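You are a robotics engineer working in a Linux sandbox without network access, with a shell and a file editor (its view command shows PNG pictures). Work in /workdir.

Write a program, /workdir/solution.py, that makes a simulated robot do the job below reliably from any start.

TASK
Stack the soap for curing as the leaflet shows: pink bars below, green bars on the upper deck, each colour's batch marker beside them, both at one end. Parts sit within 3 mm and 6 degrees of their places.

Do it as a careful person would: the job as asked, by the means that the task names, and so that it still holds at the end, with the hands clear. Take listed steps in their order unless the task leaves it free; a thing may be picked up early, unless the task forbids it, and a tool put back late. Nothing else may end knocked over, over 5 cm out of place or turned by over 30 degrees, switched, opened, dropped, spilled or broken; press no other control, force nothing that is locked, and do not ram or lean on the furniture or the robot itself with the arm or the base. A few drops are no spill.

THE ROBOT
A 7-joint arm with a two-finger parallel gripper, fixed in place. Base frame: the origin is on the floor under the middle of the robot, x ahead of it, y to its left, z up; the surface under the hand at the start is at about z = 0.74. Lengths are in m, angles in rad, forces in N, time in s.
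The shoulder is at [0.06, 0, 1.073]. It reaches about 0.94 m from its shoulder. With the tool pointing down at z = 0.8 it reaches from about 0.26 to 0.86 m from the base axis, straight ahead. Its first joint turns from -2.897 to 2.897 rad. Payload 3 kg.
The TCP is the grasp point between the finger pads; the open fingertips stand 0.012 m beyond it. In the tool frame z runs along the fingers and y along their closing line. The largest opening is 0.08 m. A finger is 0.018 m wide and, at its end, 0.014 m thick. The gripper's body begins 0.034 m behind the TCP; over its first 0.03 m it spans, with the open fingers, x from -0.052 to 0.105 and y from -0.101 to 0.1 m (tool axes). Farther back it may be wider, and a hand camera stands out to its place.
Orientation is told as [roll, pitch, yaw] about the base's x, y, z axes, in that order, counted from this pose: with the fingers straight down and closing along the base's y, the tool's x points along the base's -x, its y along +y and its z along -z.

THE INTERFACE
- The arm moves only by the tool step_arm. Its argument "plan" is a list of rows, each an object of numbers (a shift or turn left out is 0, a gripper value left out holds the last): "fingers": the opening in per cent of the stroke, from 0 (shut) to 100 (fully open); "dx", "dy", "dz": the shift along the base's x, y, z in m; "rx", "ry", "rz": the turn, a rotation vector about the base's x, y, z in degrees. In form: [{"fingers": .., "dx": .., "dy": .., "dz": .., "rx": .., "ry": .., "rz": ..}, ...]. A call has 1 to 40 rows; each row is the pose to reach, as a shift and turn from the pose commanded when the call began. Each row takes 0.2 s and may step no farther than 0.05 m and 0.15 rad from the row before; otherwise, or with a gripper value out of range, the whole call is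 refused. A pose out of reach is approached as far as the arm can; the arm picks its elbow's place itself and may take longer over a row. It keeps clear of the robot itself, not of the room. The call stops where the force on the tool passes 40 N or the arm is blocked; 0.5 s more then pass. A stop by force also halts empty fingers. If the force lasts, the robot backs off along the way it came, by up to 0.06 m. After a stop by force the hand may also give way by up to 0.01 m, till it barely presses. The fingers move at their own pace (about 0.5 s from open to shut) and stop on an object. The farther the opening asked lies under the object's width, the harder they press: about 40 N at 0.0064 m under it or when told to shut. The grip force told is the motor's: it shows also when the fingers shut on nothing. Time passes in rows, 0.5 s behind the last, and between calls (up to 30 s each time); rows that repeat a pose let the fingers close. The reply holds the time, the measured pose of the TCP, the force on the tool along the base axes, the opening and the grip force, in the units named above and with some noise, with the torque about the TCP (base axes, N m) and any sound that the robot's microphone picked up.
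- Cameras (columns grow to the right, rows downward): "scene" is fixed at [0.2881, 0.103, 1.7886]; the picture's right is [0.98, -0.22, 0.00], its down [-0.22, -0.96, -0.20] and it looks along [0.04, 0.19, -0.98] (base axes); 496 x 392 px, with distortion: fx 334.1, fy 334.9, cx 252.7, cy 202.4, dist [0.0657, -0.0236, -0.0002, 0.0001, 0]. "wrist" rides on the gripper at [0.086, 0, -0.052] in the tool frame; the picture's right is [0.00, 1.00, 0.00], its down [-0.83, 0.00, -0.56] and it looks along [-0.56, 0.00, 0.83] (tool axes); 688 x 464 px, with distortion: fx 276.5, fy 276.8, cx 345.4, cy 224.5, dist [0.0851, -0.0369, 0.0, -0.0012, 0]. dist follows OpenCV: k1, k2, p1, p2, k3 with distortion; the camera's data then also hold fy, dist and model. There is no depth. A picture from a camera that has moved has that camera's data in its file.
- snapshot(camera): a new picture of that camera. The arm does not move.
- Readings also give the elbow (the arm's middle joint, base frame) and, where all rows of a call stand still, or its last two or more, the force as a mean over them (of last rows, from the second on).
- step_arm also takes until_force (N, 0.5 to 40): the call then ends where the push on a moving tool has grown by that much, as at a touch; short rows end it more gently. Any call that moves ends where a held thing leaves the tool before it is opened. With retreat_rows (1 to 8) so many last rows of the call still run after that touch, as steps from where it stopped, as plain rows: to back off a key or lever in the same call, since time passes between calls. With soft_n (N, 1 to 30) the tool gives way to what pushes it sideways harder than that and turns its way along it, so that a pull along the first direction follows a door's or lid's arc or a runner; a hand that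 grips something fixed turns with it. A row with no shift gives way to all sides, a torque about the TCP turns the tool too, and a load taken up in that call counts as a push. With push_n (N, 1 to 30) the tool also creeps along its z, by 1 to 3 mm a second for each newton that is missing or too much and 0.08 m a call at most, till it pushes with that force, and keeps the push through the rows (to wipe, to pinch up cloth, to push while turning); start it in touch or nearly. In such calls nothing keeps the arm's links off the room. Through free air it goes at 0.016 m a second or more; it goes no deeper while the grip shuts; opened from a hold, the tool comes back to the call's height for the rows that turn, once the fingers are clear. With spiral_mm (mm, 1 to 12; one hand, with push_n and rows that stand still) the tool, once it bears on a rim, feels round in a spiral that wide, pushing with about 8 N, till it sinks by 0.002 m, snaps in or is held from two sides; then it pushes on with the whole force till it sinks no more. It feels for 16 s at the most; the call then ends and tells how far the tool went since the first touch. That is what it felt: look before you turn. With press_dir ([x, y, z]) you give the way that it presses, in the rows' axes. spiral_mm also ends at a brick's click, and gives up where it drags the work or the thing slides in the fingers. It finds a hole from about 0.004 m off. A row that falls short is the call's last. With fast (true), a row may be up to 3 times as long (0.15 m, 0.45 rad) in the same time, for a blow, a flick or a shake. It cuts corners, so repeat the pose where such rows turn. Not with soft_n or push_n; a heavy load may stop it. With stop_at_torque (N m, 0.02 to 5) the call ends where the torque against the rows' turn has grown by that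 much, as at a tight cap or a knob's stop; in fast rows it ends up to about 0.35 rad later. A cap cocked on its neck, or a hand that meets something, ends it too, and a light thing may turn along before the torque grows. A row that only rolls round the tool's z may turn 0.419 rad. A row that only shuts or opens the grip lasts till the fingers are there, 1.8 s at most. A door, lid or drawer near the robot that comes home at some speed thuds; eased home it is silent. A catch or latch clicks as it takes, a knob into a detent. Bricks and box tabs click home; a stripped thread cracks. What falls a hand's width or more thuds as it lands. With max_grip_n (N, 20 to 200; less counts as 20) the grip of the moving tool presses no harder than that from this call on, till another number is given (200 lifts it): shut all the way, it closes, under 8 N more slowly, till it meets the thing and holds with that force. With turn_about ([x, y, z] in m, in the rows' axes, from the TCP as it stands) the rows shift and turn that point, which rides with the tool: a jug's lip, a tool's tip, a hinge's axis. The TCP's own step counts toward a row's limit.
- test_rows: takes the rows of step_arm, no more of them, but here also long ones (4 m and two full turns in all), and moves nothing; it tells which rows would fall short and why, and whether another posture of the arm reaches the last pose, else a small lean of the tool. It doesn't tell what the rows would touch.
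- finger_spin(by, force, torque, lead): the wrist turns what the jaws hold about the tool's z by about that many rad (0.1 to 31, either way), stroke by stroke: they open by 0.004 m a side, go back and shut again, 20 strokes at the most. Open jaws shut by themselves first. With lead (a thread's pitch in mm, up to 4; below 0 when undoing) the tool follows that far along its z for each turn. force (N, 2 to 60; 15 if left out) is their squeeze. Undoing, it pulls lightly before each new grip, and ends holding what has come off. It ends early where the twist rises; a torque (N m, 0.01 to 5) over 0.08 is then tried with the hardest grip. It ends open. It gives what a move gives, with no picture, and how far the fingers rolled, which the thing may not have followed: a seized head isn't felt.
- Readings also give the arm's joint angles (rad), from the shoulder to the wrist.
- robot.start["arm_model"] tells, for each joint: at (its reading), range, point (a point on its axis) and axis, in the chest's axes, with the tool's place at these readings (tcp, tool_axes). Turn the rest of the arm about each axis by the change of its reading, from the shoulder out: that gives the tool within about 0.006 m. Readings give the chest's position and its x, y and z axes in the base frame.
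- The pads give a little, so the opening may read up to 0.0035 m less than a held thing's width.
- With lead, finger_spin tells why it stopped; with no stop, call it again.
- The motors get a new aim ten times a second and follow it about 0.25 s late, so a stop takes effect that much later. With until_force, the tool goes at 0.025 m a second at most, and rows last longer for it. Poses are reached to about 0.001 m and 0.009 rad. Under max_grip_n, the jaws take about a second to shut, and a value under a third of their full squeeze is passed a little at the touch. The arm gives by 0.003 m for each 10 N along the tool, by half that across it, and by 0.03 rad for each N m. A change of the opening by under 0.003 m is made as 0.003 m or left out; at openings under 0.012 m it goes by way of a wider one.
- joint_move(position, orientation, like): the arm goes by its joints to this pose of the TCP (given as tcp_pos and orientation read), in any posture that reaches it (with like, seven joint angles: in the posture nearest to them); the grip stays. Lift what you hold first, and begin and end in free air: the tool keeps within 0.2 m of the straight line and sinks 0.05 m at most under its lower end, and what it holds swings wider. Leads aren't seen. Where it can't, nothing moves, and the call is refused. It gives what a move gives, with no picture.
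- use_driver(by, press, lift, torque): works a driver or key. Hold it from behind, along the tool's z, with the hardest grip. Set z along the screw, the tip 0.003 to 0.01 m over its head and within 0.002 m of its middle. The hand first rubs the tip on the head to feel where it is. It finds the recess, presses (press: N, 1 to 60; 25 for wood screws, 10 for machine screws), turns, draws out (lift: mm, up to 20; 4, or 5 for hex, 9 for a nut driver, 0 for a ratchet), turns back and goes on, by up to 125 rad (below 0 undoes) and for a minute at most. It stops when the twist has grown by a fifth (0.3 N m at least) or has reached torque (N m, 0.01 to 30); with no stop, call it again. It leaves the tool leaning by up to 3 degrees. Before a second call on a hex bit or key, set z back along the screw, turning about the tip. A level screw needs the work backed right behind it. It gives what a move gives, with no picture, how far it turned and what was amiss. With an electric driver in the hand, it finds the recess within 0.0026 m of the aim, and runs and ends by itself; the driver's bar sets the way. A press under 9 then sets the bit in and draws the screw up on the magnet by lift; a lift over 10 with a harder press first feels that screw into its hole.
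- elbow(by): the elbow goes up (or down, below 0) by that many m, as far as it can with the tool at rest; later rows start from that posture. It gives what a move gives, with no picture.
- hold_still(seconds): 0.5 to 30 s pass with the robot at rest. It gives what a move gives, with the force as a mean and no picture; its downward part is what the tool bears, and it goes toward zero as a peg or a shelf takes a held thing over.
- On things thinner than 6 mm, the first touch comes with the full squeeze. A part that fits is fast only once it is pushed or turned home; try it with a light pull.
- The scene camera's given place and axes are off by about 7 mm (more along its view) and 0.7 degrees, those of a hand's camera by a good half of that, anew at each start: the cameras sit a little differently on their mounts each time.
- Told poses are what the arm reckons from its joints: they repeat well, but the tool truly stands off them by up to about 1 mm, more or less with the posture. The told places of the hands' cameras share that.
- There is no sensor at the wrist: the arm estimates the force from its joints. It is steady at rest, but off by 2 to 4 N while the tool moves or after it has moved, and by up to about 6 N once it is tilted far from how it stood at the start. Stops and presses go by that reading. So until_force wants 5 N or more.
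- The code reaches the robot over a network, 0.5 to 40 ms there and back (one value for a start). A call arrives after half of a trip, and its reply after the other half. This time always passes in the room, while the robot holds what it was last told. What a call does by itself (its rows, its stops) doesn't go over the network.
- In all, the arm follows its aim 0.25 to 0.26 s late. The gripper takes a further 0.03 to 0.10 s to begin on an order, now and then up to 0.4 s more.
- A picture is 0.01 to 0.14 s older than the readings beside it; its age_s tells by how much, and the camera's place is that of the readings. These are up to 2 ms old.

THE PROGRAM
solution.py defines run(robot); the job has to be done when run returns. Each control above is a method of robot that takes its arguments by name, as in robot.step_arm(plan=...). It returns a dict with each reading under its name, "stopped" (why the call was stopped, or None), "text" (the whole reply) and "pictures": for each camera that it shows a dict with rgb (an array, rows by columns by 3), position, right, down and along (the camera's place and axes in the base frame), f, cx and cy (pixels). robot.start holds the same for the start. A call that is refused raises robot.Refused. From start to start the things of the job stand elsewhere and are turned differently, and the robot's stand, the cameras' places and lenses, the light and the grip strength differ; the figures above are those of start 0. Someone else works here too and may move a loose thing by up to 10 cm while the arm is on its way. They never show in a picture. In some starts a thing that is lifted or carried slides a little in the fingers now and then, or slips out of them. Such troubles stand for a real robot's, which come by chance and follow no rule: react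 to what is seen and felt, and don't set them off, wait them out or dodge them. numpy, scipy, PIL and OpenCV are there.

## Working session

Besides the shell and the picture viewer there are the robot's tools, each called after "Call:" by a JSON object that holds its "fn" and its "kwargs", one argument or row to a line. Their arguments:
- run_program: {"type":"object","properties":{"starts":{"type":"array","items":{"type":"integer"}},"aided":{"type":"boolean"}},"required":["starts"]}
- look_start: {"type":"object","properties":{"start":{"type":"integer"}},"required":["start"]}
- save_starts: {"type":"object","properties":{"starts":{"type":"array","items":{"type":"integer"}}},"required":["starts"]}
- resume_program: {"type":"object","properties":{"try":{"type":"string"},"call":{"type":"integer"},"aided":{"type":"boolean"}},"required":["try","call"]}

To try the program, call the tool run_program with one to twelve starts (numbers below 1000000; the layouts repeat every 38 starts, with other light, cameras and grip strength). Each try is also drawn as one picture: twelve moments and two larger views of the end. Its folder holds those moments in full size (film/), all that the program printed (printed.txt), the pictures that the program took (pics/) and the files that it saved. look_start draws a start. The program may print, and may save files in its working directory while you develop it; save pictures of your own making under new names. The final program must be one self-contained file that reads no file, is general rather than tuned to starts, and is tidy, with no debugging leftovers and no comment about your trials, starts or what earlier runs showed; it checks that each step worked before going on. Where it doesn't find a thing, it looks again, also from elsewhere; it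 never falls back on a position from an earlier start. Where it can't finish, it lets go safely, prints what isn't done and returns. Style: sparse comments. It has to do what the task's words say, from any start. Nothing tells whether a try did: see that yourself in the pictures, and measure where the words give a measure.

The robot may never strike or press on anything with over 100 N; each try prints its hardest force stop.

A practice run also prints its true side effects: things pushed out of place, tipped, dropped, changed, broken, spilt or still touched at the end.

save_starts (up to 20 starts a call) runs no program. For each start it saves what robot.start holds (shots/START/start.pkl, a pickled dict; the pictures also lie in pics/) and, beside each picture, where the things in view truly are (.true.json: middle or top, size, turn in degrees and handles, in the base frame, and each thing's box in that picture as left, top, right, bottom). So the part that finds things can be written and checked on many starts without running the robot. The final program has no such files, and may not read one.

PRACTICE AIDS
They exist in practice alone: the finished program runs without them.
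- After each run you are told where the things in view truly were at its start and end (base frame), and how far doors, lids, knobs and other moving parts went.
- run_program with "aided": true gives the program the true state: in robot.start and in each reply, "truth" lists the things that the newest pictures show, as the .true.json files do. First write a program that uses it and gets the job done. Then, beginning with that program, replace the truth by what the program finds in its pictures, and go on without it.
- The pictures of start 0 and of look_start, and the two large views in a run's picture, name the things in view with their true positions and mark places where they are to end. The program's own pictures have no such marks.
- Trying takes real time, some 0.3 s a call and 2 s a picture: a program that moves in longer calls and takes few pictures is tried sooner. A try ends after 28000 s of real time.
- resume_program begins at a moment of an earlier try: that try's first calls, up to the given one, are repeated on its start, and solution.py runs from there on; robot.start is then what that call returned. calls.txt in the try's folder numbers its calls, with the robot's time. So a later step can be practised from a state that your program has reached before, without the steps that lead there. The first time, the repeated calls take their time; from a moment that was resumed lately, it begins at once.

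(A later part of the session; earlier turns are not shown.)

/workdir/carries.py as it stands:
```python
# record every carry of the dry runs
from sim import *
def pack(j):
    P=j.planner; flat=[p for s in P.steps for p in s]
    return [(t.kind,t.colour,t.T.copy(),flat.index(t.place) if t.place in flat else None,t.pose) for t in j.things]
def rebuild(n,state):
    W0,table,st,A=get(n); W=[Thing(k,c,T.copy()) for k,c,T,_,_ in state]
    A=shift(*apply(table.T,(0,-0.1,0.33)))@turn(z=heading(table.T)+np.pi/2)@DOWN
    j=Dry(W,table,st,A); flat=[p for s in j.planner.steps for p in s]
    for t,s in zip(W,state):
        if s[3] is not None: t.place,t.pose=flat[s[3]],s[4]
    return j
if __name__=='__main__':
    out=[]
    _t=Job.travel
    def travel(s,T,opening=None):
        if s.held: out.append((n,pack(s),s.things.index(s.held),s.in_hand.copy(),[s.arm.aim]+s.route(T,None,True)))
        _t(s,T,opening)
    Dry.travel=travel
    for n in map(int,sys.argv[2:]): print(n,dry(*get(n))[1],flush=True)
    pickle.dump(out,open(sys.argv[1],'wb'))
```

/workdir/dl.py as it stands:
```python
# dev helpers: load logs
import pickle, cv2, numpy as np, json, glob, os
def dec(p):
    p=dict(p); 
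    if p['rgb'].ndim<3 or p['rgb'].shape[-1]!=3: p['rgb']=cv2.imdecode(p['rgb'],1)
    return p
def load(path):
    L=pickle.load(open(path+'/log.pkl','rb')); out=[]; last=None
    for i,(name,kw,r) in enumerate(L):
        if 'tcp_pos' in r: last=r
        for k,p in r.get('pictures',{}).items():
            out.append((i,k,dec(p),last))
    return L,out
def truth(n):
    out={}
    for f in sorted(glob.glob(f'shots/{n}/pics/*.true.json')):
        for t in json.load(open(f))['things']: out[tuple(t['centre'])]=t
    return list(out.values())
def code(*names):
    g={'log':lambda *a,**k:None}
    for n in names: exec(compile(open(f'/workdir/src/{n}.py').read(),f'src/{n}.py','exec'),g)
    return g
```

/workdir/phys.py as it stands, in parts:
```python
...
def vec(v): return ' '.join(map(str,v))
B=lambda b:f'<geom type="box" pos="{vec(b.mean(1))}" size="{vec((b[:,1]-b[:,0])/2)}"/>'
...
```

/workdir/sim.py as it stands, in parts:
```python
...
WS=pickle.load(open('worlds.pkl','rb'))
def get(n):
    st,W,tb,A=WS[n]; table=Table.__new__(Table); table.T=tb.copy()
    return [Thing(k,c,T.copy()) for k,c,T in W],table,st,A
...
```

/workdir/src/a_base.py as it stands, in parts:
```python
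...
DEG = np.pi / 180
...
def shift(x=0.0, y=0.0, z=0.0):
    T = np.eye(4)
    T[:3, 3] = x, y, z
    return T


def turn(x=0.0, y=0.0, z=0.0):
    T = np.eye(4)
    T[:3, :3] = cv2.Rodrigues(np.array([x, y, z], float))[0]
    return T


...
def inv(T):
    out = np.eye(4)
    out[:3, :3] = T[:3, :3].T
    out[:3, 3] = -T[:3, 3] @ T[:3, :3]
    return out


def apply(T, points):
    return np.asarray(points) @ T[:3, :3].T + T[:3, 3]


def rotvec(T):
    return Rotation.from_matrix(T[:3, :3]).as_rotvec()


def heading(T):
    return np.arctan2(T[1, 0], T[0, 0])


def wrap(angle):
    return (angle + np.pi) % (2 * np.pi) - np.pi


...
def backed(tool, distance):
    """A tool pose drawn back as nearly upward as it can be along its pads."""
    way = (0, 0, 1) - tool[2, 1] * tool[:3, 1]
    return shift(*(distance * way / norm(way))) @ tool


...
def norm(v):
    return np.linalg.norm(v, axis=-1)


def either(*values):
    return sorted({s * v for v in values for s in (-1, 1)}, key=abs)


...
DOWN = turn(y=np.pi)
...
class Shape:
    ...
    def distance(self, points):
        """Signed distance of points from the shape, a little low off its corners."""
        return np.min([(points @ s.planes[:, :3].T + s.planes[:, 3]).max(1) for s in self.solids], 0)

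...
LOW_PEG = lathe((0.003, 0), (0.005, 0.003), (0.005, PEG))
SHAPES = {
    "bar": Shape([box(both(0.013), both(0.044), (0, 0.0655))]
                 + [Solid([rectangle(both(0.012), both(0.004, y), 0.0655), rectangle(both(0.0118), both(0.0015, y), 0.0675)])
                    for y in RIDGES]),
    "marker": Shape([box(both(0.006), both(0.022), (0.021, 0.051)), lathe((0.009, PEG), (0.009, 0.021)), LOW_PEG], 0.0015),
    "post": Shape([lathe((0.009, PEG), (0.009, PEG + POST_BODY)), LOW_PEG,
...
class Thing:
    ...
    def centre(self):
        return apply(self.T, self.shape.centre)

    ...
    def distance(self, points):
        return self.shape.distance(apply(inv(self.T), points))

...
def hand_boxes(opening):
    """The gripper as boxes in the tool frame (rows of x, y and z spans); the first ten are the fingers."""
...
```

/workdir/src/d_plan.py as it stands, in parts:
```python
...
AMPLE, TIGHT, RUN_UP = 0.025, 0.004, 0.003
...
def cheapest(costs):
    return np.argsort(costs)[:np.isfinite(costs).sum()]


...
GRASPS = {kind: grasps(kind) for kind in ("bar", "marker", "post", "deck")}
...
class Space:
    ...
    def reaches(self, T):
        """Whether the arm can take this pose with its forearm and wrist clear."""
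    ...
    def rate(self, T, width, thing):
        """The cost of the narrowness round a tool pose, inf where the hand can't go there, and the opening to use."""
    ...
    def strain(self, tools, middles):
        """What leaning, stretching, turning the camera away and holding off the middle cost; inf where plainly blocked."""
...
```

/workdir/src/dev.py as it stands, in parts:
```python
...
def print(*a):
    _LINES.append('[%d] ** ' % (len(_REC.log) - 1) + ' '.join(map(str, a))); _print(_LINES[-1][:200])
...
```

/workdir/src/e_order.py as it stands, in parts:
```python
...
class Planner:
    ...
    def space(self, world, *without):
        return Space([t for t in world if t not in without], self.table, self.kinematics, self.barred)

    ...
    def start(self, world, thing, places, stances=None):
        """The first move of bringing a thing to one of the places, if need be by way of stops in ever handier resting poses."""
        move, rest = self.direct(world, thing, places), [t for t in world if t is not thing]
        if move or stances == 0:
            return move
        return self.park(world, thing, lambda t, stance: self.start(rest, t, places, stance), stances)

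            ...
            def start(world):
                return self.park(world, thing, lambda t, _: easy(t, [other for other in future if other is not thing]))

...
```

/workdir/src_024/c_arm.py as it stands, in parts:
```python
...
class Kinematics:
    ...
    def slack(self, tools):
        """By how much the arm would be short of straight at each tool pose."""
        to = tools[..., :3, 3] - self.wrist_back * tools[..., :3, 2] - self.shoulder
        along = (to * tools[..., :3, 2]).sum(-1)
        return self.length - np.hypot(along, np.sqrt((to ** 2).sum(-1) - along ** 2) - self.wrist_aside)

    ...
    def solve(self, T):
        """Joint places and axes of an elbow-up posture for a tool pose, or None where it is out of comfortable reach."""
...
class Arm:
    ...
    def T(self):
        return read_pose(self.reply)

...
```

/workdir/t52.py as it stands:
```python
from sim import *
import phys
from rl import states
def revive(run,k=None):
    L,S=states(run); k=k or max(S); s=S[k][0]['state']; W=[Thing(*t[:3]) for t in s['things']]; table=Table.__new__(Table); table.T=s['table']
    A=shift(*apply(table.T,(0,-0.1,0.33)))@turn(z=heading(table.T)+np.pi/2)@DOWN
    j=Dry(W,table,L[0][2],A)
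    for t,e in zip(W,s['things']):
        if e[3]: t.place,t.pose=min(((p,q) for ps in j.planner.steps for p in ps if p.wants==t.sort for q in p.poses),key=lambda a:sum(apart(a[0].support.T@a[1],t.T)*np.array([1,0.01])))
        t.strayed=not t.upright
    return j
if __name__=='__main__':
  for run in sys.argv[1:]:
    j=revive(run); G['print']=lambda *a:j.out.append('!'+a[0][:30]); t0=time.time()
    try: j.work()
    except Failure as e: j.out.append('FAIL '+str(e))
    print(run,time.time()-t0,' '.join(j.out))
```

```bash
cd /workdir; grep -h "grip .*marker" runs/0[12]*/log.txt runs/03*/log.txt | awk '{print}' | sed 's/off=([^)]*) r=([^)]*)//' | awk '{l=$0; split($0,a,"lean="); split(a[2],b," "); if (b[1]>15) print l}' | head -80; grep -l "grip on the" runs/*/log.txt
```

```text
[24] grip pink marker width=43.90  lean=20.00 at=(-8.0 0.0 46.0)
[182] grip green marker width=11.50  lean=30.00 at=(0.0 11.0 43.0)
[37] grip pink marker width=43.70  lean=22.27 at=(0.0 0.0 34.0)
[289] grip green marker width=43.80  lean=22.27 at=(0.0 0.0 46.0)
[123] grip pink marker width=11.60  lean=56.54 at=(0.0 19.0 43.0)
[312] grip green marker width=43.60  lean=20.00 at=(0.0 0.0 34.0)
[326] grip green marker width=11.50  lean=16.00 at=(0.0 0.0 38.0)
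[76] grip green marker width=44.30  lean=25.00 at=(-8.0 0.0 34.0)
[67] grip pink marker width=44.40  lean=22.27 at=(0.0 0.0 34.0)
[78] grip green marker width=11.50  lean=30.00 at=(0.0 19.0 43.0)
[65] grip pink marker width=11.60  lean=20.00 at=(0.0 0.0 38.0)
[65] grip pink marker width=11.20  lean=36.85 at=(0.0 11.0 43.0)
[75] grip green marker width=43.60  lean=25.00 at=(0.0 0.0 34.0)
[148] grip pink marker width=43.30  lean=25.00 at=(-9.0 0.0 40.0)
[162] grip pink marker width=43.70  lean=25.00 at=(8.0 0.0 46.0)
[179] grip green marker width=44.60  lean=25.00 at=(-8.0 0.0 34.0)
[114] grip pink marker width=44.40  lean=25.00 at=(0.0 0.0 46.0)
[251] grip green marker width=11.50  lean=30.00 at=(0.0 19.0 43.0)
[127] grip pink marker width=11.50  lean=38.05 at=(0.0 -11.0 43.0)
[26] grip pink marker width=11.40  lean=20.00 at=(0.0 11.0 43.0)
[25] grip pink marker width=11.50  lean=38.05 at=(0.0 11.0 43.0)
[259] grip pink marker width=43.00  lean=25.00 at=(-9.0 0.0 40.0)
[148] grip pink marker width=43.30  lean=25.00 at=(-9.0 0.0 40.0)
[163] grip pink marker width=43.50  lean=25.00 at=(8.0 0.0 46.0)
[216] grip pink marker width=43.70  lean=22.27 at=(-8.0 0.0 46.0)
[309] grip green marker width=11.50  lean=30.00 at=(0.0 19.0 43.0)
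[24] grip pink marker width=44.10  lean=20.00 at=(-8.0 0.0 46.0)
[142] grip green marker width=11.50  lean=33.65 at=(0.0 19.0 43.0)
[214] grip green marker width=11.50  lean=30.00 at=(0.0 0.0 38.0)
[25] grip pink marker width=11.30  lean=33.93 at=(0.0 19.0 43.0)
[207] grip green marker width=43.50  lean=20.00 at=(8.0 0.0 34.0)
[123] grip pink marker width=11.10  lean=33.93 at=(0.0 11.0 43.0)
[125] grip pink marker width=11.50  lean=38.05 at=(0.0 -11.0 43.0)
[25] grip pink marker width=11.50  lean=33.93 at=(0.0 19.0 43.0)
[194] grip green marker width=44.00  lean=25.00 at=(0.0 0.0 46.0)
[5] grip pink marker width=11.10  lean=33.93 at=(0.0 11.0 43.0)
[51] grip pink marker width=11.30  lean=25.46 at=(0.0 0.0 38.0)
[69] grip pink marker width=43.50  lean=25.00 at=(-8.0 0.0 34.0)
[173] grip green marker width=43.50  lean=20.00 at=(0.0 0.0 34.0)
[158] grip pink marker width=43.60  lean=25.00 at=(-9.0 0.0 40.0)
[185] grip pink marker width=43.70  lean=25.00 at=(8.0 0.0 46.0)
[204] grip green marker width=43.70  lean=25.00 at=(-8.0 0.0 34.0)
[169] grip pink marker width=44.50  lean=25.00 at=(0.0 0.0 46.0)
[282] grip green marker width=11.70  lean=30.00 at=(0.0 19.0 43.0)
[25] grip pink marker width=44.10  lean=20.00 at=(-8.0 0.0 46.0)
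[158] grip pink marker width=11.50  lean=38.05 at=(0.0 -11.0 43.0)
[24] grip pink marker width=11.60  lean=20.00 at=(0.0 11.0 43.0)
[145] grip green marker width=11.60  lean=30.00 at=(0.0 11.0 43.0)
[27] grip pink marker width=11.30  lean=33.93 at=(0.0 19.0 43.0)
[183] grip green marker width=43.50  lean=20.00 at=(8.0 0.0 34.0)
[221] grip green marker width=11.50  lean=18.80 at=(0.0 0.0 38.0)
[163] grip pink marker width=43.30  lean=25.00 at=(-9.0 0.0 40.0)
[177] grip pink marker width=43.50  lean=20.00 at=(8.0 0.0 46.0)
[158] grip green marker width=11.60  lean=30.00 at=(0.0 11.0 43.0)
[190] grip pink marker width=43.20  lean=20.87 at=(9.0 0.0 34.0)
[28] grip pink marker width=44.20  lean=20.00 at=(-8.0 0.0 46.0)
[54] grip pink marker width=43.50  lean=20.00 at=(0.0 0.0 34.0)
[26] grip pink marker width=43.80  lean=22.27 at=(0.0 0.0 34.0)
[206] grip green marker width=11.50  lean=18.80 at=(0.0 0.0 38.0)
[212] grip green marker width=44.40  lean=25.00 at=(-8.0 0.0 34.0)
[59] grip pink marker width=43.70  lean=20.00 at=(0.0 0.0 34.0)
[65] grip pink marker width=43.50  lean=27.83 at=(9.0 0.0 46.0)
[906] grip pink marker width=43.20  lean=20.65 at=(9.0 0.0 46.0)
[77] grip pink marker width=43.60  lean=16.90 at=(0.0 0.0 40.0)
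[386] grip pink marker width=43.20  lean=25.00 at=(-9.0 0.0 40.0)
[425] grip pink marker width=43.20  lean=24.86 at=(-9.0 0.0 46.0)
[471] grip pink marker width=43.20  lean=25.00 at=(-9.0 0.0 40.0)
[510] grip pink marker width=43.20  lean=25.00 at=(-9.0 0.0 40.0)
[545] grip pink marker width=43.20  lean=25.00 at=(-9.0 0.0 40.0)
[582] grip pink marker width=43.20  lean=25.00 at=(-9.0 0.0 40.0)
[645] grip pink marker width=43.20  lean=25.00 at=(-9.0 0.0 40.0)
[662] grip pink marker width=11.60  lean=20.00 at=(0.0 11.0 43.0)
[695] grip pink marker width=11.60  lean=17.82 at=(0.0 0.0 38.0)
[730] grip pink marker width=43.20  lean=18.47 at=(8.0 0.0 30.0)
[758] grip pink marker width=43.20  lean=25.00 at=(-9.0 0.0 40.0)
[777] grip pink marker width=43.60  lean=30.00 at=(-8.0 0.0 34.0)
[917] grip pink marker width=11.60  lean=49.27 at=(0.0 11.0 43.0)
[956] grip pink marker width=11.60  lean=25.89 at=(0.0 0.0 38.0)
[995] grip pink marker width=11.60  lean=20.66 at=(0.0 11.0 43.0)
[1251] grip pink marker width=43.20  lean=25.00 at=(-9.0 0.0 34.0)
runs/020_start130/log.txt
runs/031_start168/log.txt
```

```bash
cd /workdir; export OMP_NUM_THREADS=1 OPENBLAS_NUM_THREADS=1; cat > t74.py <<'E'
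from sim import *
import sys
for n in sorted(WS):
    if n>=20: continue
    W,table,st,A=get(n); K=Kinematics(st)
    for t in W:
        if t.kind=='marker':
            r=t.centre[:2]-K.shoulder[:2]; d=norm(r); ang=np.degrees(wrap(2*(heading(t.T)-np.arctan2(r[1],r[0])))/2)
            print(n,t.colour,'%.3f'%d,'%.0f'%ang,'z=%.3f'%t.T[2,3],end=' | ')
    print()
E
python t74.py; python -c "
import pickle;W=pickle.load(open('/workdir/worlds.pkl','rb'));print(sorted(W))"
```

```text
0 green 0.786 -7 z=0.740 | 0 pink 0.658 14 z=0.750 | 
1 green 0.836 52 z=0.740 | 1 pink 0.740 9 z=0.740 | 
2 green 0.778 -85 z=0.740 | 2 pink 0.776 -23 z=0.740 | 
3 green 0.883 -68 z=0.740 | 3 pink 0.861 -42 z=0.740 | 
4 green 0.725 87 z=0.740 | 4 pink 0.759 -22 z=0.740 | 
5 pink 0.778 -50 z=0.740 | 5 green 0.742 2 z=0.740 | 
6 pink 0.878 -68 z=0.740 | 6 green 0.785 -5 z=0.740 | 
7 pink 0.825 -46 z=0.740 | 7 green 0.742 78 z=0.740 | 
8 green 0.667 -42 z=0.740 | 8 pink 0.799 -87 z=0.740 | 
9 green 0.891 -76 z=0.740 | 9 pink 0.773 35 z=0.740 | 
10 pink 0.885 -78 z=0.740 | 10 green 0.861 5 z=0.740 | 
11 green 0.843 -10 z=0.740 | 11 pink 0.789 75 z=0.740 | 
12 pink 0.783 55 z=0.740 | 12 green 0.649 -47 z=0.740 | 
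13 green 0.753 37 z=0.740 | 13 pink 0.656 -59 z=0.740 | 
14 green 0.747 -82 z=0.740 | 14 pink 0.775 -83 z=0.740 | 
15 pink 0.821 -65 z=0.740 | 15 green 0.732 -13 z=0.740 | 
16 green 0.832 30 z=0.740 | 16 pink 0.882 45 z=0.740 | 
17 pink 0.705 20 z=0.740 | 17 green 0.787 24 z=0.740 | 
18 pink 0.598 -3 z=0.740 | 18 green 0.776 1 z=0.740 | 
19 pink 0.791 -11 z=0.740 | 19 green 0.847 8 z=0.740 | 
[0, 1, 2, 3, 4, 5, 6, 7, 8, 9, 10, 11, 12, 13, 14, 15, 16, 17, 18, 19]
```

```bash
cd /workdir; export OMP_NUM_THREADS=1 OPENBLAS_NUM_THREADS=1; grep -n "marker" runs/020_start130/log.txt | grep -v "stock\|offer" | head -20; cat tv.py; cat > t75.py <<'E'
from t52 import *
run,k,col=sys.argv[1],int(sys.argv[2]),sys.argv[3]
j=revive(run,k); t=[t for t in j.things if t.sort==('marker',col)][0]
sp=j.planner.space(j.things,t); ways=GRASPS['marker']
first=np.array([g.cost for g in ways])+sp.strain(t.T@np.array([g.before for g in ways]),t.centre)
n=0
for i in cheapest(first):
    g=ways[i]; T=t.T@g.before; c,o=sp.rate(T,g.span,t)
    if c<np.inf:
        R=inv(g.after)@g.before
        print('cost %.1f + %.1f'%(first[i],c),'w',g.width,'at',np.round(1000*g.after[:3,3]),'lean %.0f'%np.degrees(np.arccos(-T[2,2])),'pitch %.0f'%np.degrees(np.arccos(-g.after[2,2])),'twist %.0f'%np.degrees(np.arccos(abs(g.before[:2,1]@g.after[:2,1])/norm(g.before[:2,1])).clip(0,9)),'roll %.0f'%np.degrees(np.arcsin(g.before[2,1])),'slack %.3f'%j.kinematics.slack(T),'open',round(o,3)); n+=1
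        if n>40: break
E
python t75.py 031_start168 177 pink
```

```text
75:[119] MOVE pink marker cost=14.40 to=deck
77:[121] locate pink marker kept=0.59 best=0.78 moved=0.3mm/1.8°
78:[123] grip pink marker width=11.10 off=(0.3 -0.0 0.0) r=(0.1 -0.1 0.1) lean=33.93 at=(0.0 11.0 43.0)
79:[124] travel pink marker rows=39 top=881.81
80:[127] load pink marker first=0.45 sup=0.67 gain=18.10 d=(-6.9 0.6 2.4) r=(-0.1 -3.7 -1.9) n=608
82:[129] down pink marker off=(-4.4 0.1 -17.3) r=(0.3 -0.2 -0.1) touched=True short=14.15 f=(-1.9 1.5 3.9)
83:[130] load pink marker first=0.40 sup=0.66 gain=24.75 d=(-7.9 0.6 4.8) r=(-0.2 -6.8 -1.9) n=488
84:[133] down pink marker off=(-4.0 -1.0 -17.7) r=(-0.1 0.2 0.1) touched=True short=12.07 f=(-0.6 1.7 2.1)
85:[134] load pink marker first=0.37 sup=0.64 gain=21.17 d=(-6.8 0.9 8.7) r=(-0.0 -31.2 -0.0) n=488
86:[137] down pink marker off=(4.3 0.5 -18.0) r=(-0.2 0.1 0.1) touched=True short=7.47 f=(1.8 1.2 0.8)
87:[138] down pink marker off=(4.3 0.5 -18.0) r=(-0.2 0.1 0.1) touched=True short=7.37 f=(0.7 1.1 0.1)
88:[139] load pink marker first=0.39 sup=0.63 gain=42.49 d=(-7.7 0.2 5.1) r=(-0.3 21.2 1.4) n=128
89:[142] down pink marker off=(-11.9 0.1 -13.6) r=(-0.0 0.2 0.1) touched=True short=12.67 f=(-1.5 2.6 1.9)
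90:[143] load pink marker first=0.45 sup=0.67 gain=46.75 d=(-0.0 0.0 -0.0) r=(-0.0 -0.0 -0.0) n=128
91:[146] down pink marker off=(-6.3 -0.8 -16.8) r=(0.3 -0.3 -0.3) touched=True short=15.60 f=(0.4 2.1 1.2)
92:[147] load pink marker first=0.37 sup=0.76 gain=75.04 d=(-13.6 0.8 1.2) r=(-0.3 21.2 -0.7) n=488
93:[150] down pink marker off=(-11.9 0.8 -13.7) r=(-0.3 0.2 -0.1) touched=True short=12.96 f=(-0.7 1.0 2.3)
94:[151] load pink marker first=0.53 sup=0.71 gain=31.59 d=(0.0 0.0 -0.0) r=(-0.0 -0.0 -1.3) n=128
95:[154] down pink marker off=(-6.1 0.4 -17.2) r=(0.0 -0.6 0.3) touched=True short=16.30 f=(1.4 2.2 1.6)
96:[155] load pink marker first=0.38 sup=0.62 gain=33.92 d=(-5.6 0.4 3.1) r=(-0.0 -4.9 -1.3) n=488
from carries import *
from mo import mosaic
def top(j,title=''):
    im=np.full((400,520,3),255,np.uint8); B=inv(j.planner.base.T); col=dict(pink=(150,120,255),green=(90,200,90),brown=(20,60,150),wood=(130,190,230),white=(200,200,200))
    px=lambda p:np.round(np.c_[260+600*p[:,0],170-600*p[:,1]]).astype(np.int32)
    cv2.polylines(im,[px(apply(B@j.planner.table.T,np.array(rectangle(both(.394),both(.309),0))))],True,(200,100,0))
    for t in sorted(j.things,key=lambda t:t.centre[2]*(t.kind!='leaflet')):
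        for s in t.shape.solids:
            h=cv2.convexHull(px(apply(B@t.T,s.corners))); cv2.fillConvexPoly(im,h,col[t.colour]); cv2.polylines(im,[h],True,(0,0,0) if t.upright else (0,0,255))
    cv2.circle(im,tuple(px(apply(B,j.kinematics.shoulder[None]))[0].tolist()),8,(0,0,0),-1); cv2.putText(im,title,(5,15),0,0.5,(0,0,0)); return im
if __name__=='__main__':
    from t52 import revive
    D=pickle.load(open('drops.pkl','rb')); ims=[]
    for a in sys.argv[1:]:
        if ':' in a: k,i=a.split(':'); n,state,h=D[k,int(i)]; ims.append(top(rebuild(n,state),a))
        else: ims.append(top(revive(a),a))
    mosaic(ims,3)
cost 12.4 + 2.2 w 0.012 at [ 0. 11. 43.] lean 34 pitch 20 twist 42 roll 28 slack 0.002 open 0.07
```

View /workdir/runs/031_start168/film.png

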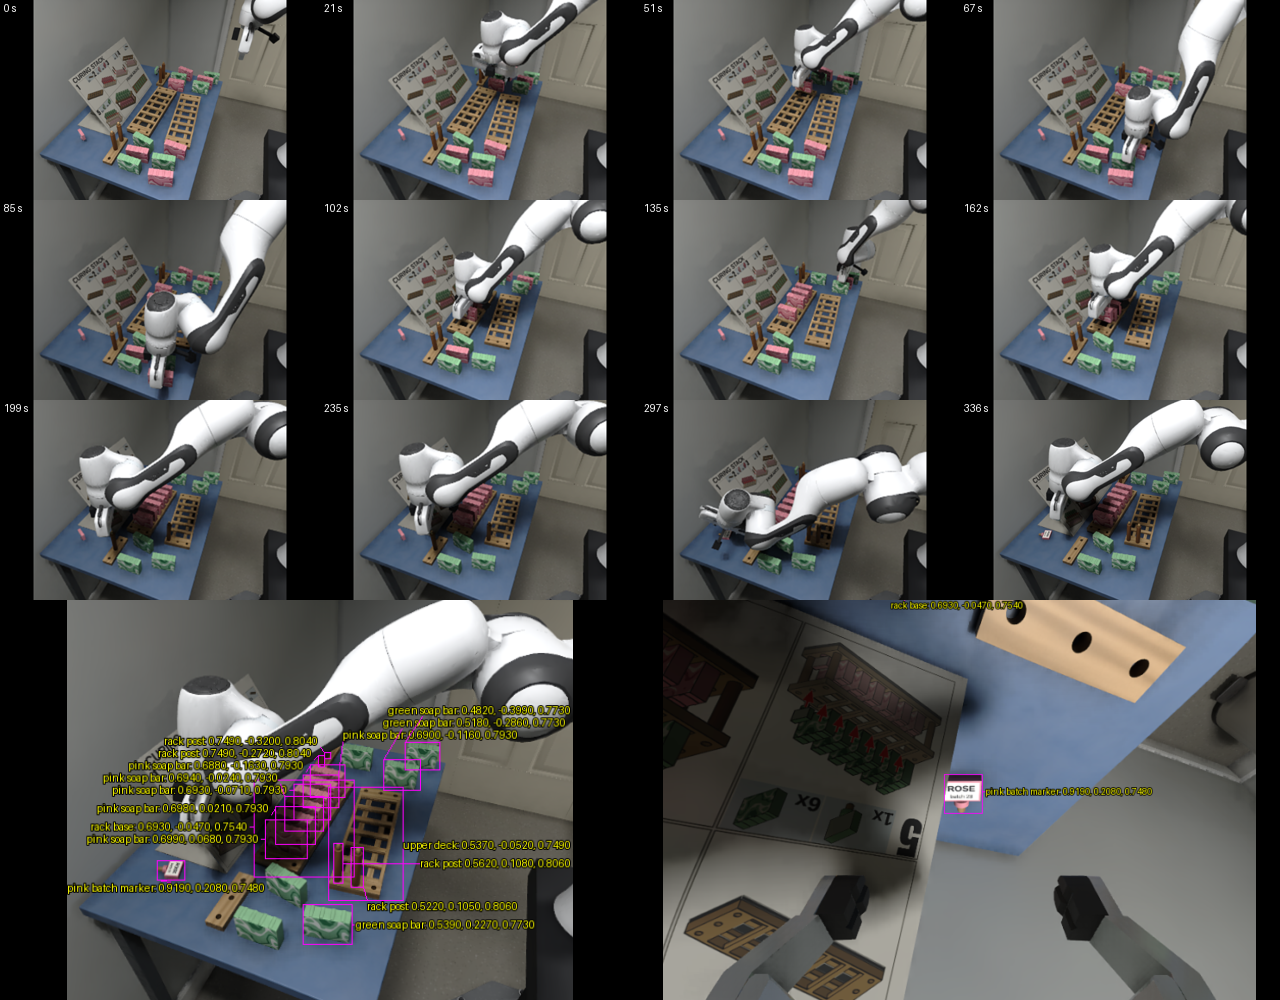

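```bash
cd /workdir; export OMP_NUM_THREADS=1 OPENBLAS_NUM_THREADS=1; cat > t76.py <<'E'
from t52 import *
run,k,col=sys.argv[1],int(sys.argv[2]),sys.argv[3]
j=revive(run,k); t=[t for t in j.things if t.sort==('marker',col)][0]
L=[x for x in j.things if x.kind=='leaflet'][0]
print('marker in leaflet frame',np.round(apply(inv(L.T),t.centre),3),'heading',np.degrees(heading(inv(L.T)@t.T)),'shoulder',np.round(apply(inv(L.T),j.kinematics.shoulder),3))
for name,W in (('all',j.things),('few',[x for x in j.things if x.kind in('leaflet','base','deck','holder') or x is t])):
  sp=j.planner.space(W,t); out=[]; why=Counter()
  for yaw,width in ((90,.012),(-90,.012),(0,.044),(180,.044)):
    for y in either(0,0.011,0.019) if width<0.02 else (0,):
      for z in (0.038,0.043):
        for pitch in range(-75,76,5):
          for twist in either(0,10,20,30,42,50) if width<0.02 else either(0,10,20):
            for roll in either(0,8,16):
              before=shift(0,y,z)@turn(z=yaw*DEG)@turn(z=twist*DEG)@turn(x=roll*DEG)@DOWN@turn(y=pitch*DEG)
              T=t.T@before
              if j.kinematics.slack(T)<0.001: why['slack']+=1; continue
              span=2*abs(apply(inv(before),SHAPES['marker'].solids[0].corners)[:,1]).max()
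              if span>0.075: continue
              room,op=sp.room(T,span,t)
              if room<TIGHT: why['room']+=1; continue
              if not sp.reaches(T): why['reach' if j.kinematics.solve(T) is None else 'arm']+=1; continue
              if not sp.reaches(backed(T,0.08)): why['back']+=1; continue
              out.append((abs(twist)/20+(roll/11)**2+(pitch/32)**2+100*abs(y),width,yaw,y,z,pitch,twist,roll,round(room,4),round(float(j.kinematics.slack(T)),3)))
  print(name,why,len(out))
  for o in sorted(out)[:15]: print(np.round(o,3).tolist())
E
time python t76.py 031_start168 177 pink
```

```text
marker in leaflet frame [-0.272  0.105  0.025] heading 152.2743693514944 shoulder [-0.018 -0.739  0.333]
all Counter({'slack': 32548, 'room': 4564, 'arm': 7}) 1
[6.212, 0.012, -90.0, 0.019, 0.043, -35.0, -20.0, 16.0, 0.005, 0.003]
few Counter({'slack': 32548, 'room': 4562, 'reach': 1}) 9
[5.37, 0.012, 90.0, 0.019, 0.043, 50.0, -10.0, -8.0, 0.005, 0.005]
[5.883, 0.012, 90.0, 0.019, 0.038, 55.0, -10.0, -8.0, 0.005, 0.004]
[5.883, 0.012, 90.0, 0.019, 0.043, 55.0, -10.0, -8.0, 0.007, 0.005]
[5.945, 0.012, 90.0, 0.019, 0.043, 60.0, 0.0, 8.0, 0.005, 0.005]
[6.212, 0.012, -90.0, 0.019, 0.043, -35.0, -20.0, 16.0, 0.005, 0.003]
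[6.445, 0.012, 90.0, 0.019, 0.038, 60.0, -10.0, -8.0, 0.007, 0.003]
[6.445, 0.012, 90.0, 0.019, 0.043, 60.0, -10.0, -8.0, 0.009, 0.004]
[6.555, 0.012, 90.0, 0.019, 0.043, 65.0, 0.0, 8.0, 0.007, 0.007]
[8.031, 0.012, 90.0, 0.019, 0.043, 60.0, -10.0, -16.0, 0.004, 0.012]
real	0m15.032s
user	0m14.391s
sys	0m0.539s
```

```bash
cd /workdir; cat phys.py; cat rec.py; grep -n "marker" shots/168/*.json 2>/dev/null | head; ls shots | head -50 | tr '\n' ' '
```

```text
# settle a dry world, optionally with a pushing hand
import mujoco, numpy as np
from sim import *
def quat(T): x,y,z,w=Rotation.from_matrix(T[:3,:3]).as_quat(); return f'{w} {x} {y} {z}'
def vec(v): return ' '.join(map(str,v))
B=lambda b:f'<geom type="box" pos="{vec(b.mean(1))}" size="{vec((b[:,1]-b[:,0])/2)}"/>'
def geoms(kind):
    Cy=lambda r,a,b:f'<geom type="cylinder" pos="0 0 {(a+b)/2}" size="{r} {(b-a)/2}" condim="6"/>'
    if kind=='bar': return B(np.array([both(.013),both(.044),(0,.066)]))
    if kind=='post': return Cy(.009,.013,.108)+Cy(.0045,0,.121)
    if kind=='marker': return B(SHAPES[kind].boxes[0])+Cy(.009,.013,.021)+Cy(.0045,0,.013)
    if kind=='leaflet': return '<geom type="mesh" mesh="leaf"/>'
    return ''.join(B(b) for b in SHAPES[kind].boxes)
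def settle(j,tool=None,way=None):
    W=[t for t in j.things if t is not j.held]; table=j.planner.table
    free=[t for t in W if not t.done and (t.kind=='bar' and (tool is not None or any(not o.upright and norm(o.centre-t.centre)<.1 for o in W)) or t.kind in('post','marker') and not t.upright or t.kind=='deck' and t.T[2,2]<.999)]
    if not free: return []
    xml=f'<mujoco><option timestep="0.002" cone="elliptic" impratio="3"/><default><geom friction="0.6 0.005 0.0003" solref="0.006 1" density="900"/></default><asset><mesh name="leaf" vertex="{vec(SHAPES["leaflet"].solids[0].corners.ravel())}"/></asset><worldbody><geom type="plane" size="3 3 1"/>'
    xml+=f'<body pos="{vec(table.T[:3,3])}" quat="{quat(table.T)}"><geom type="box" pos="0 0 -0.02" size="{vec(table.half)} 0.02"/></body>'
    for t in free+[t for t in W if t not in free]: xml+=f'<body pos="{vec(t.T[:3,3])}" quat="{quat(t.T)}">'+'<freejoint/>'*(t in free)+geoms(t.kind)+'</body>'
    if tool is not None: xml+=f'<body mocap="true" pos="{vec(tool[:3,3])}" quat="{quat(tool)}">'+''.join(B(b) for b in hand_boxes(0)[:11])+'</body>'
    m=mujoco.MjModel.from_xml_string(xml+'</worldbody></mujoco>'); d=mujoco.MjData(m)
    if tool is not None:
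        n=int(norm(way)/0.04/0.002)
        for k in range(n):
            d.mocap_pos[0]=tool[:3,3]+way*k/n; mujoco.mj_step(m,d)
            if k>50 and abs(d.qfrc_constraint).max()>10: break
        d.mocap_pos[0]=(0,0,3)
    mujoco.mj_step(m,d,500); moved=[]
    for q,t in zip(d.qpos.reshape(-1,7),free):
        P=shift(*q[:3]); P[:3,:3]=Rotation.from_quat(q[[4,5,6,3]]).as_matrix(); dd,aa=apart(P,t.T)
        if dd>0.003 or aa>0.06 and t.kind!='post':
            if t.kind=='post': P=P@turn(z=np.arctan2(P[2,1],P[2,0])+np.pi)
            t.T,t.place,t.strayed=P,None,True; moved.append(t)
    if any(t.T[2,3]<0.5 for t in W): raise Failure('FELL')
    return moved
def push(s,m):
    s.expect=0; dt=time.time()-s.t; s.t=time.time(); t=m.thing; T=t.T@m.tool; goal=m.goal; s.travel(backed(T,0.06),0); s.arm.move(goal@m.tool); s.moves+=1
    settle(s,T,m.way); e=apart(t.T,goal); s.out.append(f'{"PUSH" if m.freeing else "STIR"}{t.colour[0]}{t.kind[0].upper()}{1000*norm(m.way):.0f}'+(f'~{1000*e[0]:.0f}/{e[1]/DEG:.0f}' if e[0]>.015 or e[1]>.3 else '')+(f'({dt:.0f}s)' if dt>8 else '')); s.rise(0.06)
Dry.push=push
_put=Dry.put
def put(s,m):
    _put(s,m); s.out+=['~']*len(settle(s))
Dry.put=put
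# can the planner recover from the sampled drops?
from carries import *
import phys
import multiprocessing as mp
D=pickle.load(open('drops.pkl','rb'))
import signal
class Enough(Exception): pass
def boom(*a): raise Failure('TIME')
def trial(key,full=False):
    n,state,h=D[key]
    if min(s[2][2,3] for s in state)<0.5: return key,None,'floor'
    j=rebuild(n,state); th=j.things[h]; th.strayed=True; j.planner.claim(th); signal.signal(signal.SIGALRM,boom); signal.alarm(240); t0=time.time(); G['print']=lambda *a:j.out.append('!'+a[0][:30]); nm=j.next_move
    def nxt():
        if j.moves>30: raise Failure("LOOP")
        if not full and not j.held and all(t.T[2,2]>0.99 for t in j.things) and (th.done or j.moves>11): raise Enough
        return nm()
    j.next_move=nxt; T=th.T; tb=inv(j.planner.table.T)
    desc=f'L{n} {th.colour[0]} at {np.round(1000*apply(tb,th.centre)).astype(int)} z={np.round(T[2,:3],1)}'
    try: j.work(); ok=True
    except Enough: ok=True
    except (Failure,Setback) as e: j.out.append('FAIL '+str(e)[:60].replace('there is no room or reach for moving the ','')); ok=False
    signal.alarm(0)
    return key,ok,f'{desc} {j.moves}mv {time.time()-t0:.0f}s '+' '.join(j.out[-9:])
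if __name__=='__main__':
    keys=[]
    for a in sys.argv[1:]:
        k,r=a.split(':'); keys+=[(k,i) for p in r.split(',') for i in (range(*map(int,p.split('-'))) if '-' in p else [int(p)])]
    res=[]
    with mp.Pool(2) as P, open('rec.txt','w') as f:
        for key,ok,txt in P.imap_unordered(trial,keys):
            res.append((key,ok)); f.write(f'{key[0]} {key[1]} {ok} {txt}\n'); f.flush()
    print({k:Counter(ok for key,ok in res if key[0]==k) for k in dict(keys)})
0 1 10 11 12 13 14 15 16 17 18 19 190 191 192 193 194 195 196 197 198 199 2 200 201 202 203 204 205 206 207 208 209 228 229 230 231 232 233 234 235 236 237 238 239 240 241 242 243 244 
```

```bash
cd /workdir; export OMP_NUM_THREADS=1 OPENBLAS_NUM_THREADS=1; cat > gs.py <<'E'
# closing the fingers on a standing marker, met askew
import mujoco
from phys import *
def build(mu):
    fb=hand_boxes(0)[:10]
    fing=lambda s,k:f'<body><joint name="f{k}" type="slide" axis="0 {s} 0" range="0 0.04" armature="0.1" damping="20"/>'+''.join(f'<geom type="box" pos="{vec(b.mean(1))}" size="{vec((b[:,1]-b[:,0])/2)}" friction="{mu if i==0 else 0.6} 0.005 0.0003" condim="4" priority="1" solref="0.005 1"/>' for i,b in enumerate(fb[5*k:5*k+5]))+'</body>'
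    xml=f'''<mujoco><option timestep="0.001" cone="elliptic" impratio="10" integrator="implicitfast"/><default><geom friction="0.6 0.005 0.0003" solref="0.005 1" density="700"/></default>
<asset><mesh name="peg" vertex="{vec(LOW_PEG.corners.ravel())}"/></asset><worldbody><geom type="plane" size="3 3 1"/>
<body><freejoint/>{B(SHAPES["marker"].boxes[0])}<geom type="cylinder" pos="0 0 0.017" size="0.009 0.004"/><geom type="mesh" mesh="peg"/></body>
<body name="hand" gravcomp="1">{fing(-1,0)}{fing(1,1)}</body></worldbody><contact><exclude body1="world" body2="hand"/></contact>
<equality><joint joint1="f0" joint2="f1" solref="0.003 1"/></equality><actuator><position joint="f0" kp="6000" forcerange="-40 40"/><position joint="f1" kp="6000" forcerange="-40 40"/></actuator></mujoco>'''
    return mujoco.MjModel.from_xml_string(xml)
MS=[build(mu) for mu in (0.7,1.0,1.5)]
def close(before,after,width,opening,rng,speed=0.08,noise=0.0008):
    m=MS[rng.integers(3)]; d=mujoco.MjData(m); h=m.body('hand').id
    T=shift(*rng.normal(0,noise,3))@turn(z=rng.normal(0,2.5*DEG))@before
    m.body_pos[h]=T[:3,3]; m.body_quat[h]=np.roll(Rotation.from_matrix(T[:3,:3]).as_quat(),1); d.qpos[7:9]=opening/2
    for k in range(int((opening/2/speed+0.3)/0.002)):
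        d.ctrl[:]=max(0,opening/2-speed*k*0.002); mujoco.mj_step(m,d,2)
    q=d.qpos; P=shift(*q[:3]); P[:3,:3]=Rotation.from_quat(q[[4,5,6,3]]).as_matrix()
    E=inv(T)@P@after
    return abs(q[7]+q[8]-width)<0.003,E[:3,3],rotvec(E)
def rate(y,z,pitch,twist,roll,n=12,**k):
    rng=np.random.default_rng(1); across,down=shift(0,y,z)@turn(z=90*DEG),DOWN@turn(y=pitch*DEG)
    before=across@turn(z=twist*DEG)@turn(x=roll*DEG)@down; span=2*abs(apply(inv(before),SHAPES['marker'].solids[0].corners)[:,1]).max()
    R=[close(before,across@down,0.012,min(0.08,span+0.016),rng,**k) for _ in range(n)]
    good=[r for r in R if r[0]]
    return len(good)/n, np.mean([1000*norm(r[1]) for r in good] or [0]), np.mean([norm(r[2])/DEG for r in good] or [0])
if __name__=='__main__':
  for y,z in ((0,.038),(0,.043),(.011,.038),(.011,.043),(.019,.038),(.019,.043)):
    for pitch in (20,45):
      print('y,z,pitch',y,z,pitch)
      for roll in (0,16,-16,28,-28):
        print('  roll %3d'%roll,' | '.join('%.1f %2.0f %2.0f'%rate(y,z,pitch,tw,roll,n=8) for tw in (0,15,30,42,50)),flush=True)
E
time python gs.py
```

```text
y,z,pitch 0 0.038 20
  roll   0 1.0  1  0 | 1.0  1  0 | 1.0  1  1 | 1.0  8 10 | 1.0 10  9
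  roll  16 1.0  1  2 | 1.0  2  2 | 1.0  2  3 | 1.0  2  3 | 1.0  2  3
  roll -16 1.0  1  1 | 1.0  1  1 | 1.0  2  1 | 1.0  5  6 | 0.9  9 13
  roll  28 1.0  2  2 | 1.0  3  3 | 1.0  5  3 | 1.0  5  4 | 1.0  5  4
  roll -28 1.0  2  3 | 1.0  4  4 | 1.0  6  7 | 0.9  7  8 | 0.5 19 27
y,z,pitch 0 0.038 45
  roll   0 1.0  1  0 | 1.0  1  0 | 1.0  1  0 | 0.9 11 14 | 0.9 11  6
  roll  16 1.0  1  2 | 1.0  2  2 | 1.0  1  2 | 1.0  6  9 | 0.9  8  7
  roll -16 1.0  1  3 | 1.0  2  2 | 1.0  2  1 | 1.0  4  4 | 0.9 15 10
  roll  28 1.0  2  5 | 1.0  3  6 | 1.0  4  2 | 1.0  4  3 | 0.9  4  6
  roll -28 1.0  2  6 | 1.0  3  5 | 1.0  5  3 | 1.0  9 16 | 0.8 12 25
y,z,pitch 0 0.043 20
  roll   0 1.0  1  0 | 1.0  1  0 | 1.0  1  1 | 1.0  7  9 | 1.0 12 12
  roll  16 1.0  1  1 | 1.0  2  1 | 1.0  2  2 | 1.0  2  1 | 1.0  2  3
  roll -16 1.0  2  1 | 1.0  1  2 | 1.0  2  1 | 1.0  6  8 | 0.9 10 16
  roll  28 1.0  3  3 | 1.0  3  3 | 1.0  3  2 | 1.0  3  2 | 1.0  6 12
  roll -28 1.0  3  3 | 1.0  3  4 | 1.0  4  4 | 1.0  5  9 | 0.6 18 25
y,z,pitch 0 0.043 45
  roll   0 1.0  1  0 | 1.0  1  0 | 1.0  1  1 | 1.0 14 16 | 0.9  9  7
  roll  16 1.0  1  1 | 1.0  1  2 | 1.0  2  2 | 0.9  1  1 | 1.0  7  8
  roll -16 1.0  1  1 | 1.0  2  1 | 1.0  1  1 | 1.0  3  3 | 1.0  3  4
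  roll  28 1.0  2  2 | 1.0  3  3 | 1.0  4  3 | 1.0  3  2 | 0.9  4  3
  roll -28 1.0  2  1 | 1.0  4  1 | 1.0  4  4 | 0.9  4  5 | 0.4  4  3
y,z,pitch 0.011 0.038 20
  roll   0 1.0  1  0 | 1.0  1  1 | 1.0  2  1 | 1.0  2  1 | 1.0  3  3
  roll  16 1.0  1  2 | 1.0  2  3 | 1.0  2  2 | 1.0  4  5 | 1.0  2  1
  roll -16 1.0  1  1 | 1.0  2  2 | 1.0  2  2 | 1.0  2  3 | 1.0  4  5
  roll  28 1.0  3  4 | 1.0  3  2 | 1.0  7  8 | 1.0 16 24 | 1.0 17 27
  roll -28 1.0  3  3 | 1.0  4  4 | 1.0  3  4 | 0.9  8 13 | 1.0  7 14
y,z,pitch 0.011 0.038 45
  roll   0 1.0  1  0 | 1.0  1  0 | 1.0  1  1 | 1.0  2  2 | 1.0  4  4
  roll  16 1.0  2  1 | 1.0  2  1 | 1.0  2  1 | 1.0  2  2 | 1.0  3  3
  roll -16 1.0  1  1 | 1.0  2  2 | 1.0  2  2 | 1.0  4  5 | 1.0  4  4
  roll  28 1.0  3  4 | 1.0  4  3 | 1.0  2  2 | 1.0  2  1 | 0.8  5  6
  roll -28 1.0  2  3 | 1.0  3  3 | 1.0  5  5 | 0.9  4  9 | 0.5  7 10
y,z,pitch 0.011 0.043 20
  roll   0 1.0  1  0 | 1.0  2  1 | 1.0  2  1 | 1.0  2  1 | 1.0  3  2
  roll  16 1.0  2  2 | 1.0  1  2 | 1.0  1  2 | 1.0  4  4 | 1.0  2  1
  roll -16 1.0  1  2 | 1.0  2  3 | 1.0  2  4 | 1.0  3  8 | 1.0  4 10
  roll  28 1.0  5  5 | 1.0  5  5 | 1.0  4  6 | 1.0 15 19 | 0.9 16 20
  roll -28 1.0  6  7 | 1.0  6  8 | 0.9  7 12 | 0.8  7 12 | 0.2 15 44
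y,z,pitch 0.011 0.043 45
  roll   0 1.0  1  0 | 1.0  2  1 | 1.0  2  1 | 1.0  2  1 | 1.0  4  4
  roll  16 1.0  1  1 | 1.0  1  1 | 1.0  2  1 | 1.0  2  2 | 1.0  3  2
  roll -16 1.0  1  1 | 1.0  2  1 | 1.0  3  2 | 1.0  3  6 | 1.0  5  6
  roll  28 1.0  4  4 | 1.0  4  3 | 1.0  4  3 | 0.8 12 12 | 0.5 10 13
  roll -28 1.0  3  4 | 1.0  5  8 | 1.0  6 10 | 0.5  7  9 | 0.5  9  9
y,z,pitch 0.019 0.038 20
  roll   0 1.0  1  0 | 1.0  2  1 | 1.0  4  9 | 1.0  5 14 | 0.9  4 11
  roll  16 1.0  2  1 | 1.0  3  3 | 1.0  6  9 | 1.0  7 11 | 1.0  4 11
  roll -16 1.0  1  1 | 1.0  2  1 | 0.8  5 10 | 0.2  5 20 | 0.1  3  6
  roll  28 1.0  4  4 | 1.0  7  7 | 1.0 13 20 | 1.0 13 22 | 1.0 13 23
  roll -28 1.0  4  3 | 1.0  4  4 | 0.4  8 12 | 0.1 15 19 | 0.0  0  0
y,z,pitch 0.019 0.038 45
  roll   0 1.0  1  0 | 1.0  2  1 | 1.0  3  5 | 1.0  3  6 | 1.0  3  3
  roll  16 1.0  2  2 | 1.0  2  1 | 1.0  6  8 | 1.0  5 10 | 1.0  4  7
  roll -16 1.0  1  2 | 1.0  2  2 | 1.0  4  3 | 0.8  3  4 | 0.5  5  9
  roll  28 1.0  4  5 | 1.0  6  7 | 1.0 11 16 | 0.9 11 20 | 0.5  7 13
  roll -28 1.0  4  4 | 1.0  7  7 | 1.0  9 10 | 0.2 11 30 | 0.1 22 55
y,z,pitch 0.019 0.043 20
  roll   0 1.0  1  0 | 1.0  2  1 | 1.0  3  6 | 1.0  5 11 | 1.0  4 12
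  roll  16 1.0  2  3 | 1.0  3  1 | 1.0  7  9 | 1.0  8 12 | 1.0  5 11
  roll -16 1.0  2  3 | 1.0  2  3 | 1.0  4  8 | 0.1  1  6 | 0.1  5 10
  roll  28 1.0  6  6 | 1.0  5  4 | 1.0  7  7 | 1.0 12 19 | 1.0 12 20
  roll -28 1.0  6  5 | 1.0  6  8 | 0.2  5 18 | 0.0  0  0 | 0.0  0  0
y,z,pitch 0.019 0.043 45
  roll   0 1.0  1  0 | 1.0  2  1 | 1.0  3  4 | 1.0  3  5 | 1.0  2  5
  roll  16 1.0  2  3 | 1.0  2  1 | 1.0  5  7 | 1.0  7 12 | 1.0  4  8
  roll -16 1.0  2  2 | 1.0  2  2 | 1.0  3  3 | 0.9  3 10 | 1.0  5 15
  roll  28 1.0  5  7 | 1.0  4  4 | 1.0  4  3 | 0.2  5  4 | 0.2  9  4
  roll -28 1.0  6  6 | 1.0  6  6 | 0.9  7 12 | 0.6 10 29 | 0.0  0  0
real	0m34.203s
user	0m33.929s
sys	0m0.061s
```

```bash
cd /workdir; export OMP_NUM_THREADS=1 OPENBLAS_NUM_THREADS=1; cat > t77.py <<'E'
from sim import *
for n in range(20):
    W,table,st,A=get(n); K=Kinematics(st); L=[t for t in W if t.kind=='leaflet'][0]; I=inv(table.T)
    f=lambda p:np.round(1000*apply(I,p)[:2]).astype(int).tolist()
    print(n,'sh',f(K.shoulder),'leaf',f(L.T[:3,3]),'%.0f'%np.degrees(heading(I@L.T)),[(f(t.centre),round(np.degrees(wrap(2*heading(I@t.T))/2))) for t in W if t.kind=='marker'],'hold',[f(t.centre) for t in W if t.kind=='holder'])
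E
python t77.py
```

```text
0 sh [47, -579] leaf [-4, 88] -2 [([297, 166], 64), ([-298, -20], -45)] hold [[272, 26], [-275, 26]]
1 sh [-47, -583] leaf [24, 89] -3 [([335, 161], -65), ([-309, 110], -61)] hold [[274, 27], [-273, 23]]
2 sh [-8, -632] leaf [4, 88] 0 [([360, 53], -23), ([-265, 101], 86)] hold [[273, 24], [-274, 26]]
3 sh [5, -680] leaf [10, 88] -1 [([358, 129], -2), ([-280, 132], 67)] hold [[-271, 24], [276, 29]]
4 sh [-51, -514] leaf [-9, 80] -2 [([295, 124], -31), ([-331, 192], 89)] hold [[271, 23], [-276, 27]]
5 sh [105, -581] leaf [-50, 84] 0 [([-362, 41], 77), ([324, 128], 75)] hold [[276, 28], [-272, 23]]
6 sh [51, -678] leaf [-18, 95] 2 [([-316, 119], 47), ([366, 41], 61)] hold [[-278, 24], [271, 28]]
7 sh [51, -631] leaf [-7, 92] -3 [([-343, 94], 73), ([324, 59], -34)] hold [[276, 27], [-270, 25]]
8 sh [100, -633] leaf [-25, 88] 1 [([328, -7], 28), ([-357, 22], 38)] hold [[273, 24], [-277, 21]]
9 sh [-286, -572] leaf [-59, 90] -2 [([337, 65], -30), ([-334, 199], -51)] hold [[-272, 28], [275, 25]]
10 sh [-100, -662] leaf [-35, 85] 0 [([-355, 186], 28), ([345, 76], 64)] hold [[272, 25], [-274, 28]]
11 sh [-179, -574] leaf [14, 90] -0 [([329, 98], 42), ([-257, 211], -10)] hold [[275, 27], [-272, 25]]
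12 sh [45, -632] leaf [22, 78] 3 [([-324, 59], -7), ([382, -77], 11)] hold [[275, 24], [-272, 27]]
13 sh [-51, -579] leaf [7, 71] -2 [([259, 107], -77), ([-349, 5], 58)] hold [[276, 25], [-270, 26]]
14 sh [-102, -580] leaf [-25, 88] -3 [([350, 15], -29), ([-302, 169], 22)] hold [[277, 28], [-274, 27]]
15 sh [97, -633] leaf [43, 85] -4 [([-364, 47], 60), ([318, 65], 59)] hold [[274, 23], [-272, 24]]
16 sh [-49, -664] leaf [-5, 75] -1 [([314, 85], -86), ([-273, 189], -30)] hold [[274, 25], [-274, 27]]
17 sh [7, -561] leaf [-20, 80] 1 [([-351, 47], -40), ([267, 183], -85)] hold [[275, 28], [-272, 27]]
18 sh [-96, -509] leaf [-25, 80] -0 [([-359, 28], -67), ([331, 138], 58)] hold [[275, 26], [-272, 30]]
19 sh [0, -631] leaf [-22, 71] 1 [([-335, 85], -76), ([283, 168], 79)] hold [[-276, 24], [272, 27]]
```

```bash
cd /workdir; export OMP_NUM_THREADS=1 OPENBLAS_NUM_THREADS=1; cat > t78.py <<'E'
from sim import *
rng=np.random.default_rng(3); res=[]; t0=time.time()
print(len(GRASPS['marker']))
while len(res)<int(sys.argv[1]):
    n=rng.integers(20); W,table,st,A=get(n); K=Kinematics(st); W=[t for t in W if t.kind in('leaflet','base','deck','holder')]
    T=table.T@shift(rng.choice([-1,1])*rng.uniform(.255,.37),rng.uniform(0,.21))@turn(z=rng.uniform(0,7)); t=Thing('marker','pink',T)
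    d=norm(t.centre[:2]-K.shoulder[:2]); L=[x for x in W if x.kind=='leaflet'][0]
    if not 0.8<d<0.895 or min(x.distance(t.centre[None]-(0,0,0.02)).min() for x in W)<0.055: continue
    P=Planner(W+[t],table,K); m=P.start(W+[t],t,[P.steps[0][0]])
    if m:
        g=m.grasp; tw=np.degrees(np.arccos(min(1,abs(g.before[:2,1]@g.after[:2,1])/norm(g.before[:2,1])))); ro=np.degrees(np.arcsin(abs(g.before[2,1])))
        txt='c%.0f w%.0f y%.0f tw%.0f ro%.0f p%.0f %s'%(m.cost,1000*g.width,1000*abs(g.after[1,3]),tw,ro,np.degrees(np.arccos(-g.after[2,2])),'' if m.place.wants else 'park')
    else: txt='NONE'
    res.append(txt)
    if not m or m.cost>8: print(len(res),'%.3f'%d,'gap %.0f'%(1000*L.distance(t.centre[None])[0]),txt,flush=True)
print(res.count('NONE'),time.time()-t0)
E
python t78.py 150
```

```text
11978
2 0.894 gap 84 NONE
11 0.893 gap 115 c16 w12 y11 tw42 ro28 p35 
33 0.850 gap 61 c9 w12 y0 tw42 ro16 p25 
34 0.889 gap 135 c9 w12 y11 tw42 ro16 p35 
36 0.892 gap 113 c13 w12 y11 tw30 ro16 p40 
38 0.884 gap 65 c15 w12 y11 tw42 ro16 p60 park
45 0.872 gap 63 c16 w12 y11 tw42 ro16 p65 park
48 0.891 gap 111 c9 w12 y11 tw42 ro16 p30 
54 0.888 gap 81 NONE
62 0.893 gap 120 c9 w12 y11 tw42 ro0 p40 
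68 0.884 gap 111 c10 w12 y0 tw30 ro16 p35 
77 0.875 gap 75 c9 w12 y19 tw15 ro16 p35 
82 0.864 gap 104 c9 w12 y0 tw0 ro28 p25 
87 0.868 gap 88 c9 w12 y11 tw42 ro0 p40 
94 0.875 gap 60 c10 w12 y19 tw0 ro28 p10 
114 0.864 gap 95 c8 w12 y0 tw0 ro28 p0 
117 0.879 gap 69 NONE
129 0.855 gap 64 c12 w12 y11 tw42 ro16 p45 park
130 0.889 gap 96 c15 w12 y11 tw30 ro28 p35 
133 0.856 gap 72 c8 w12 y0 tw0 ro28 p0 
144 0.894 gap 95 NONE
4 13.147192478179932
```

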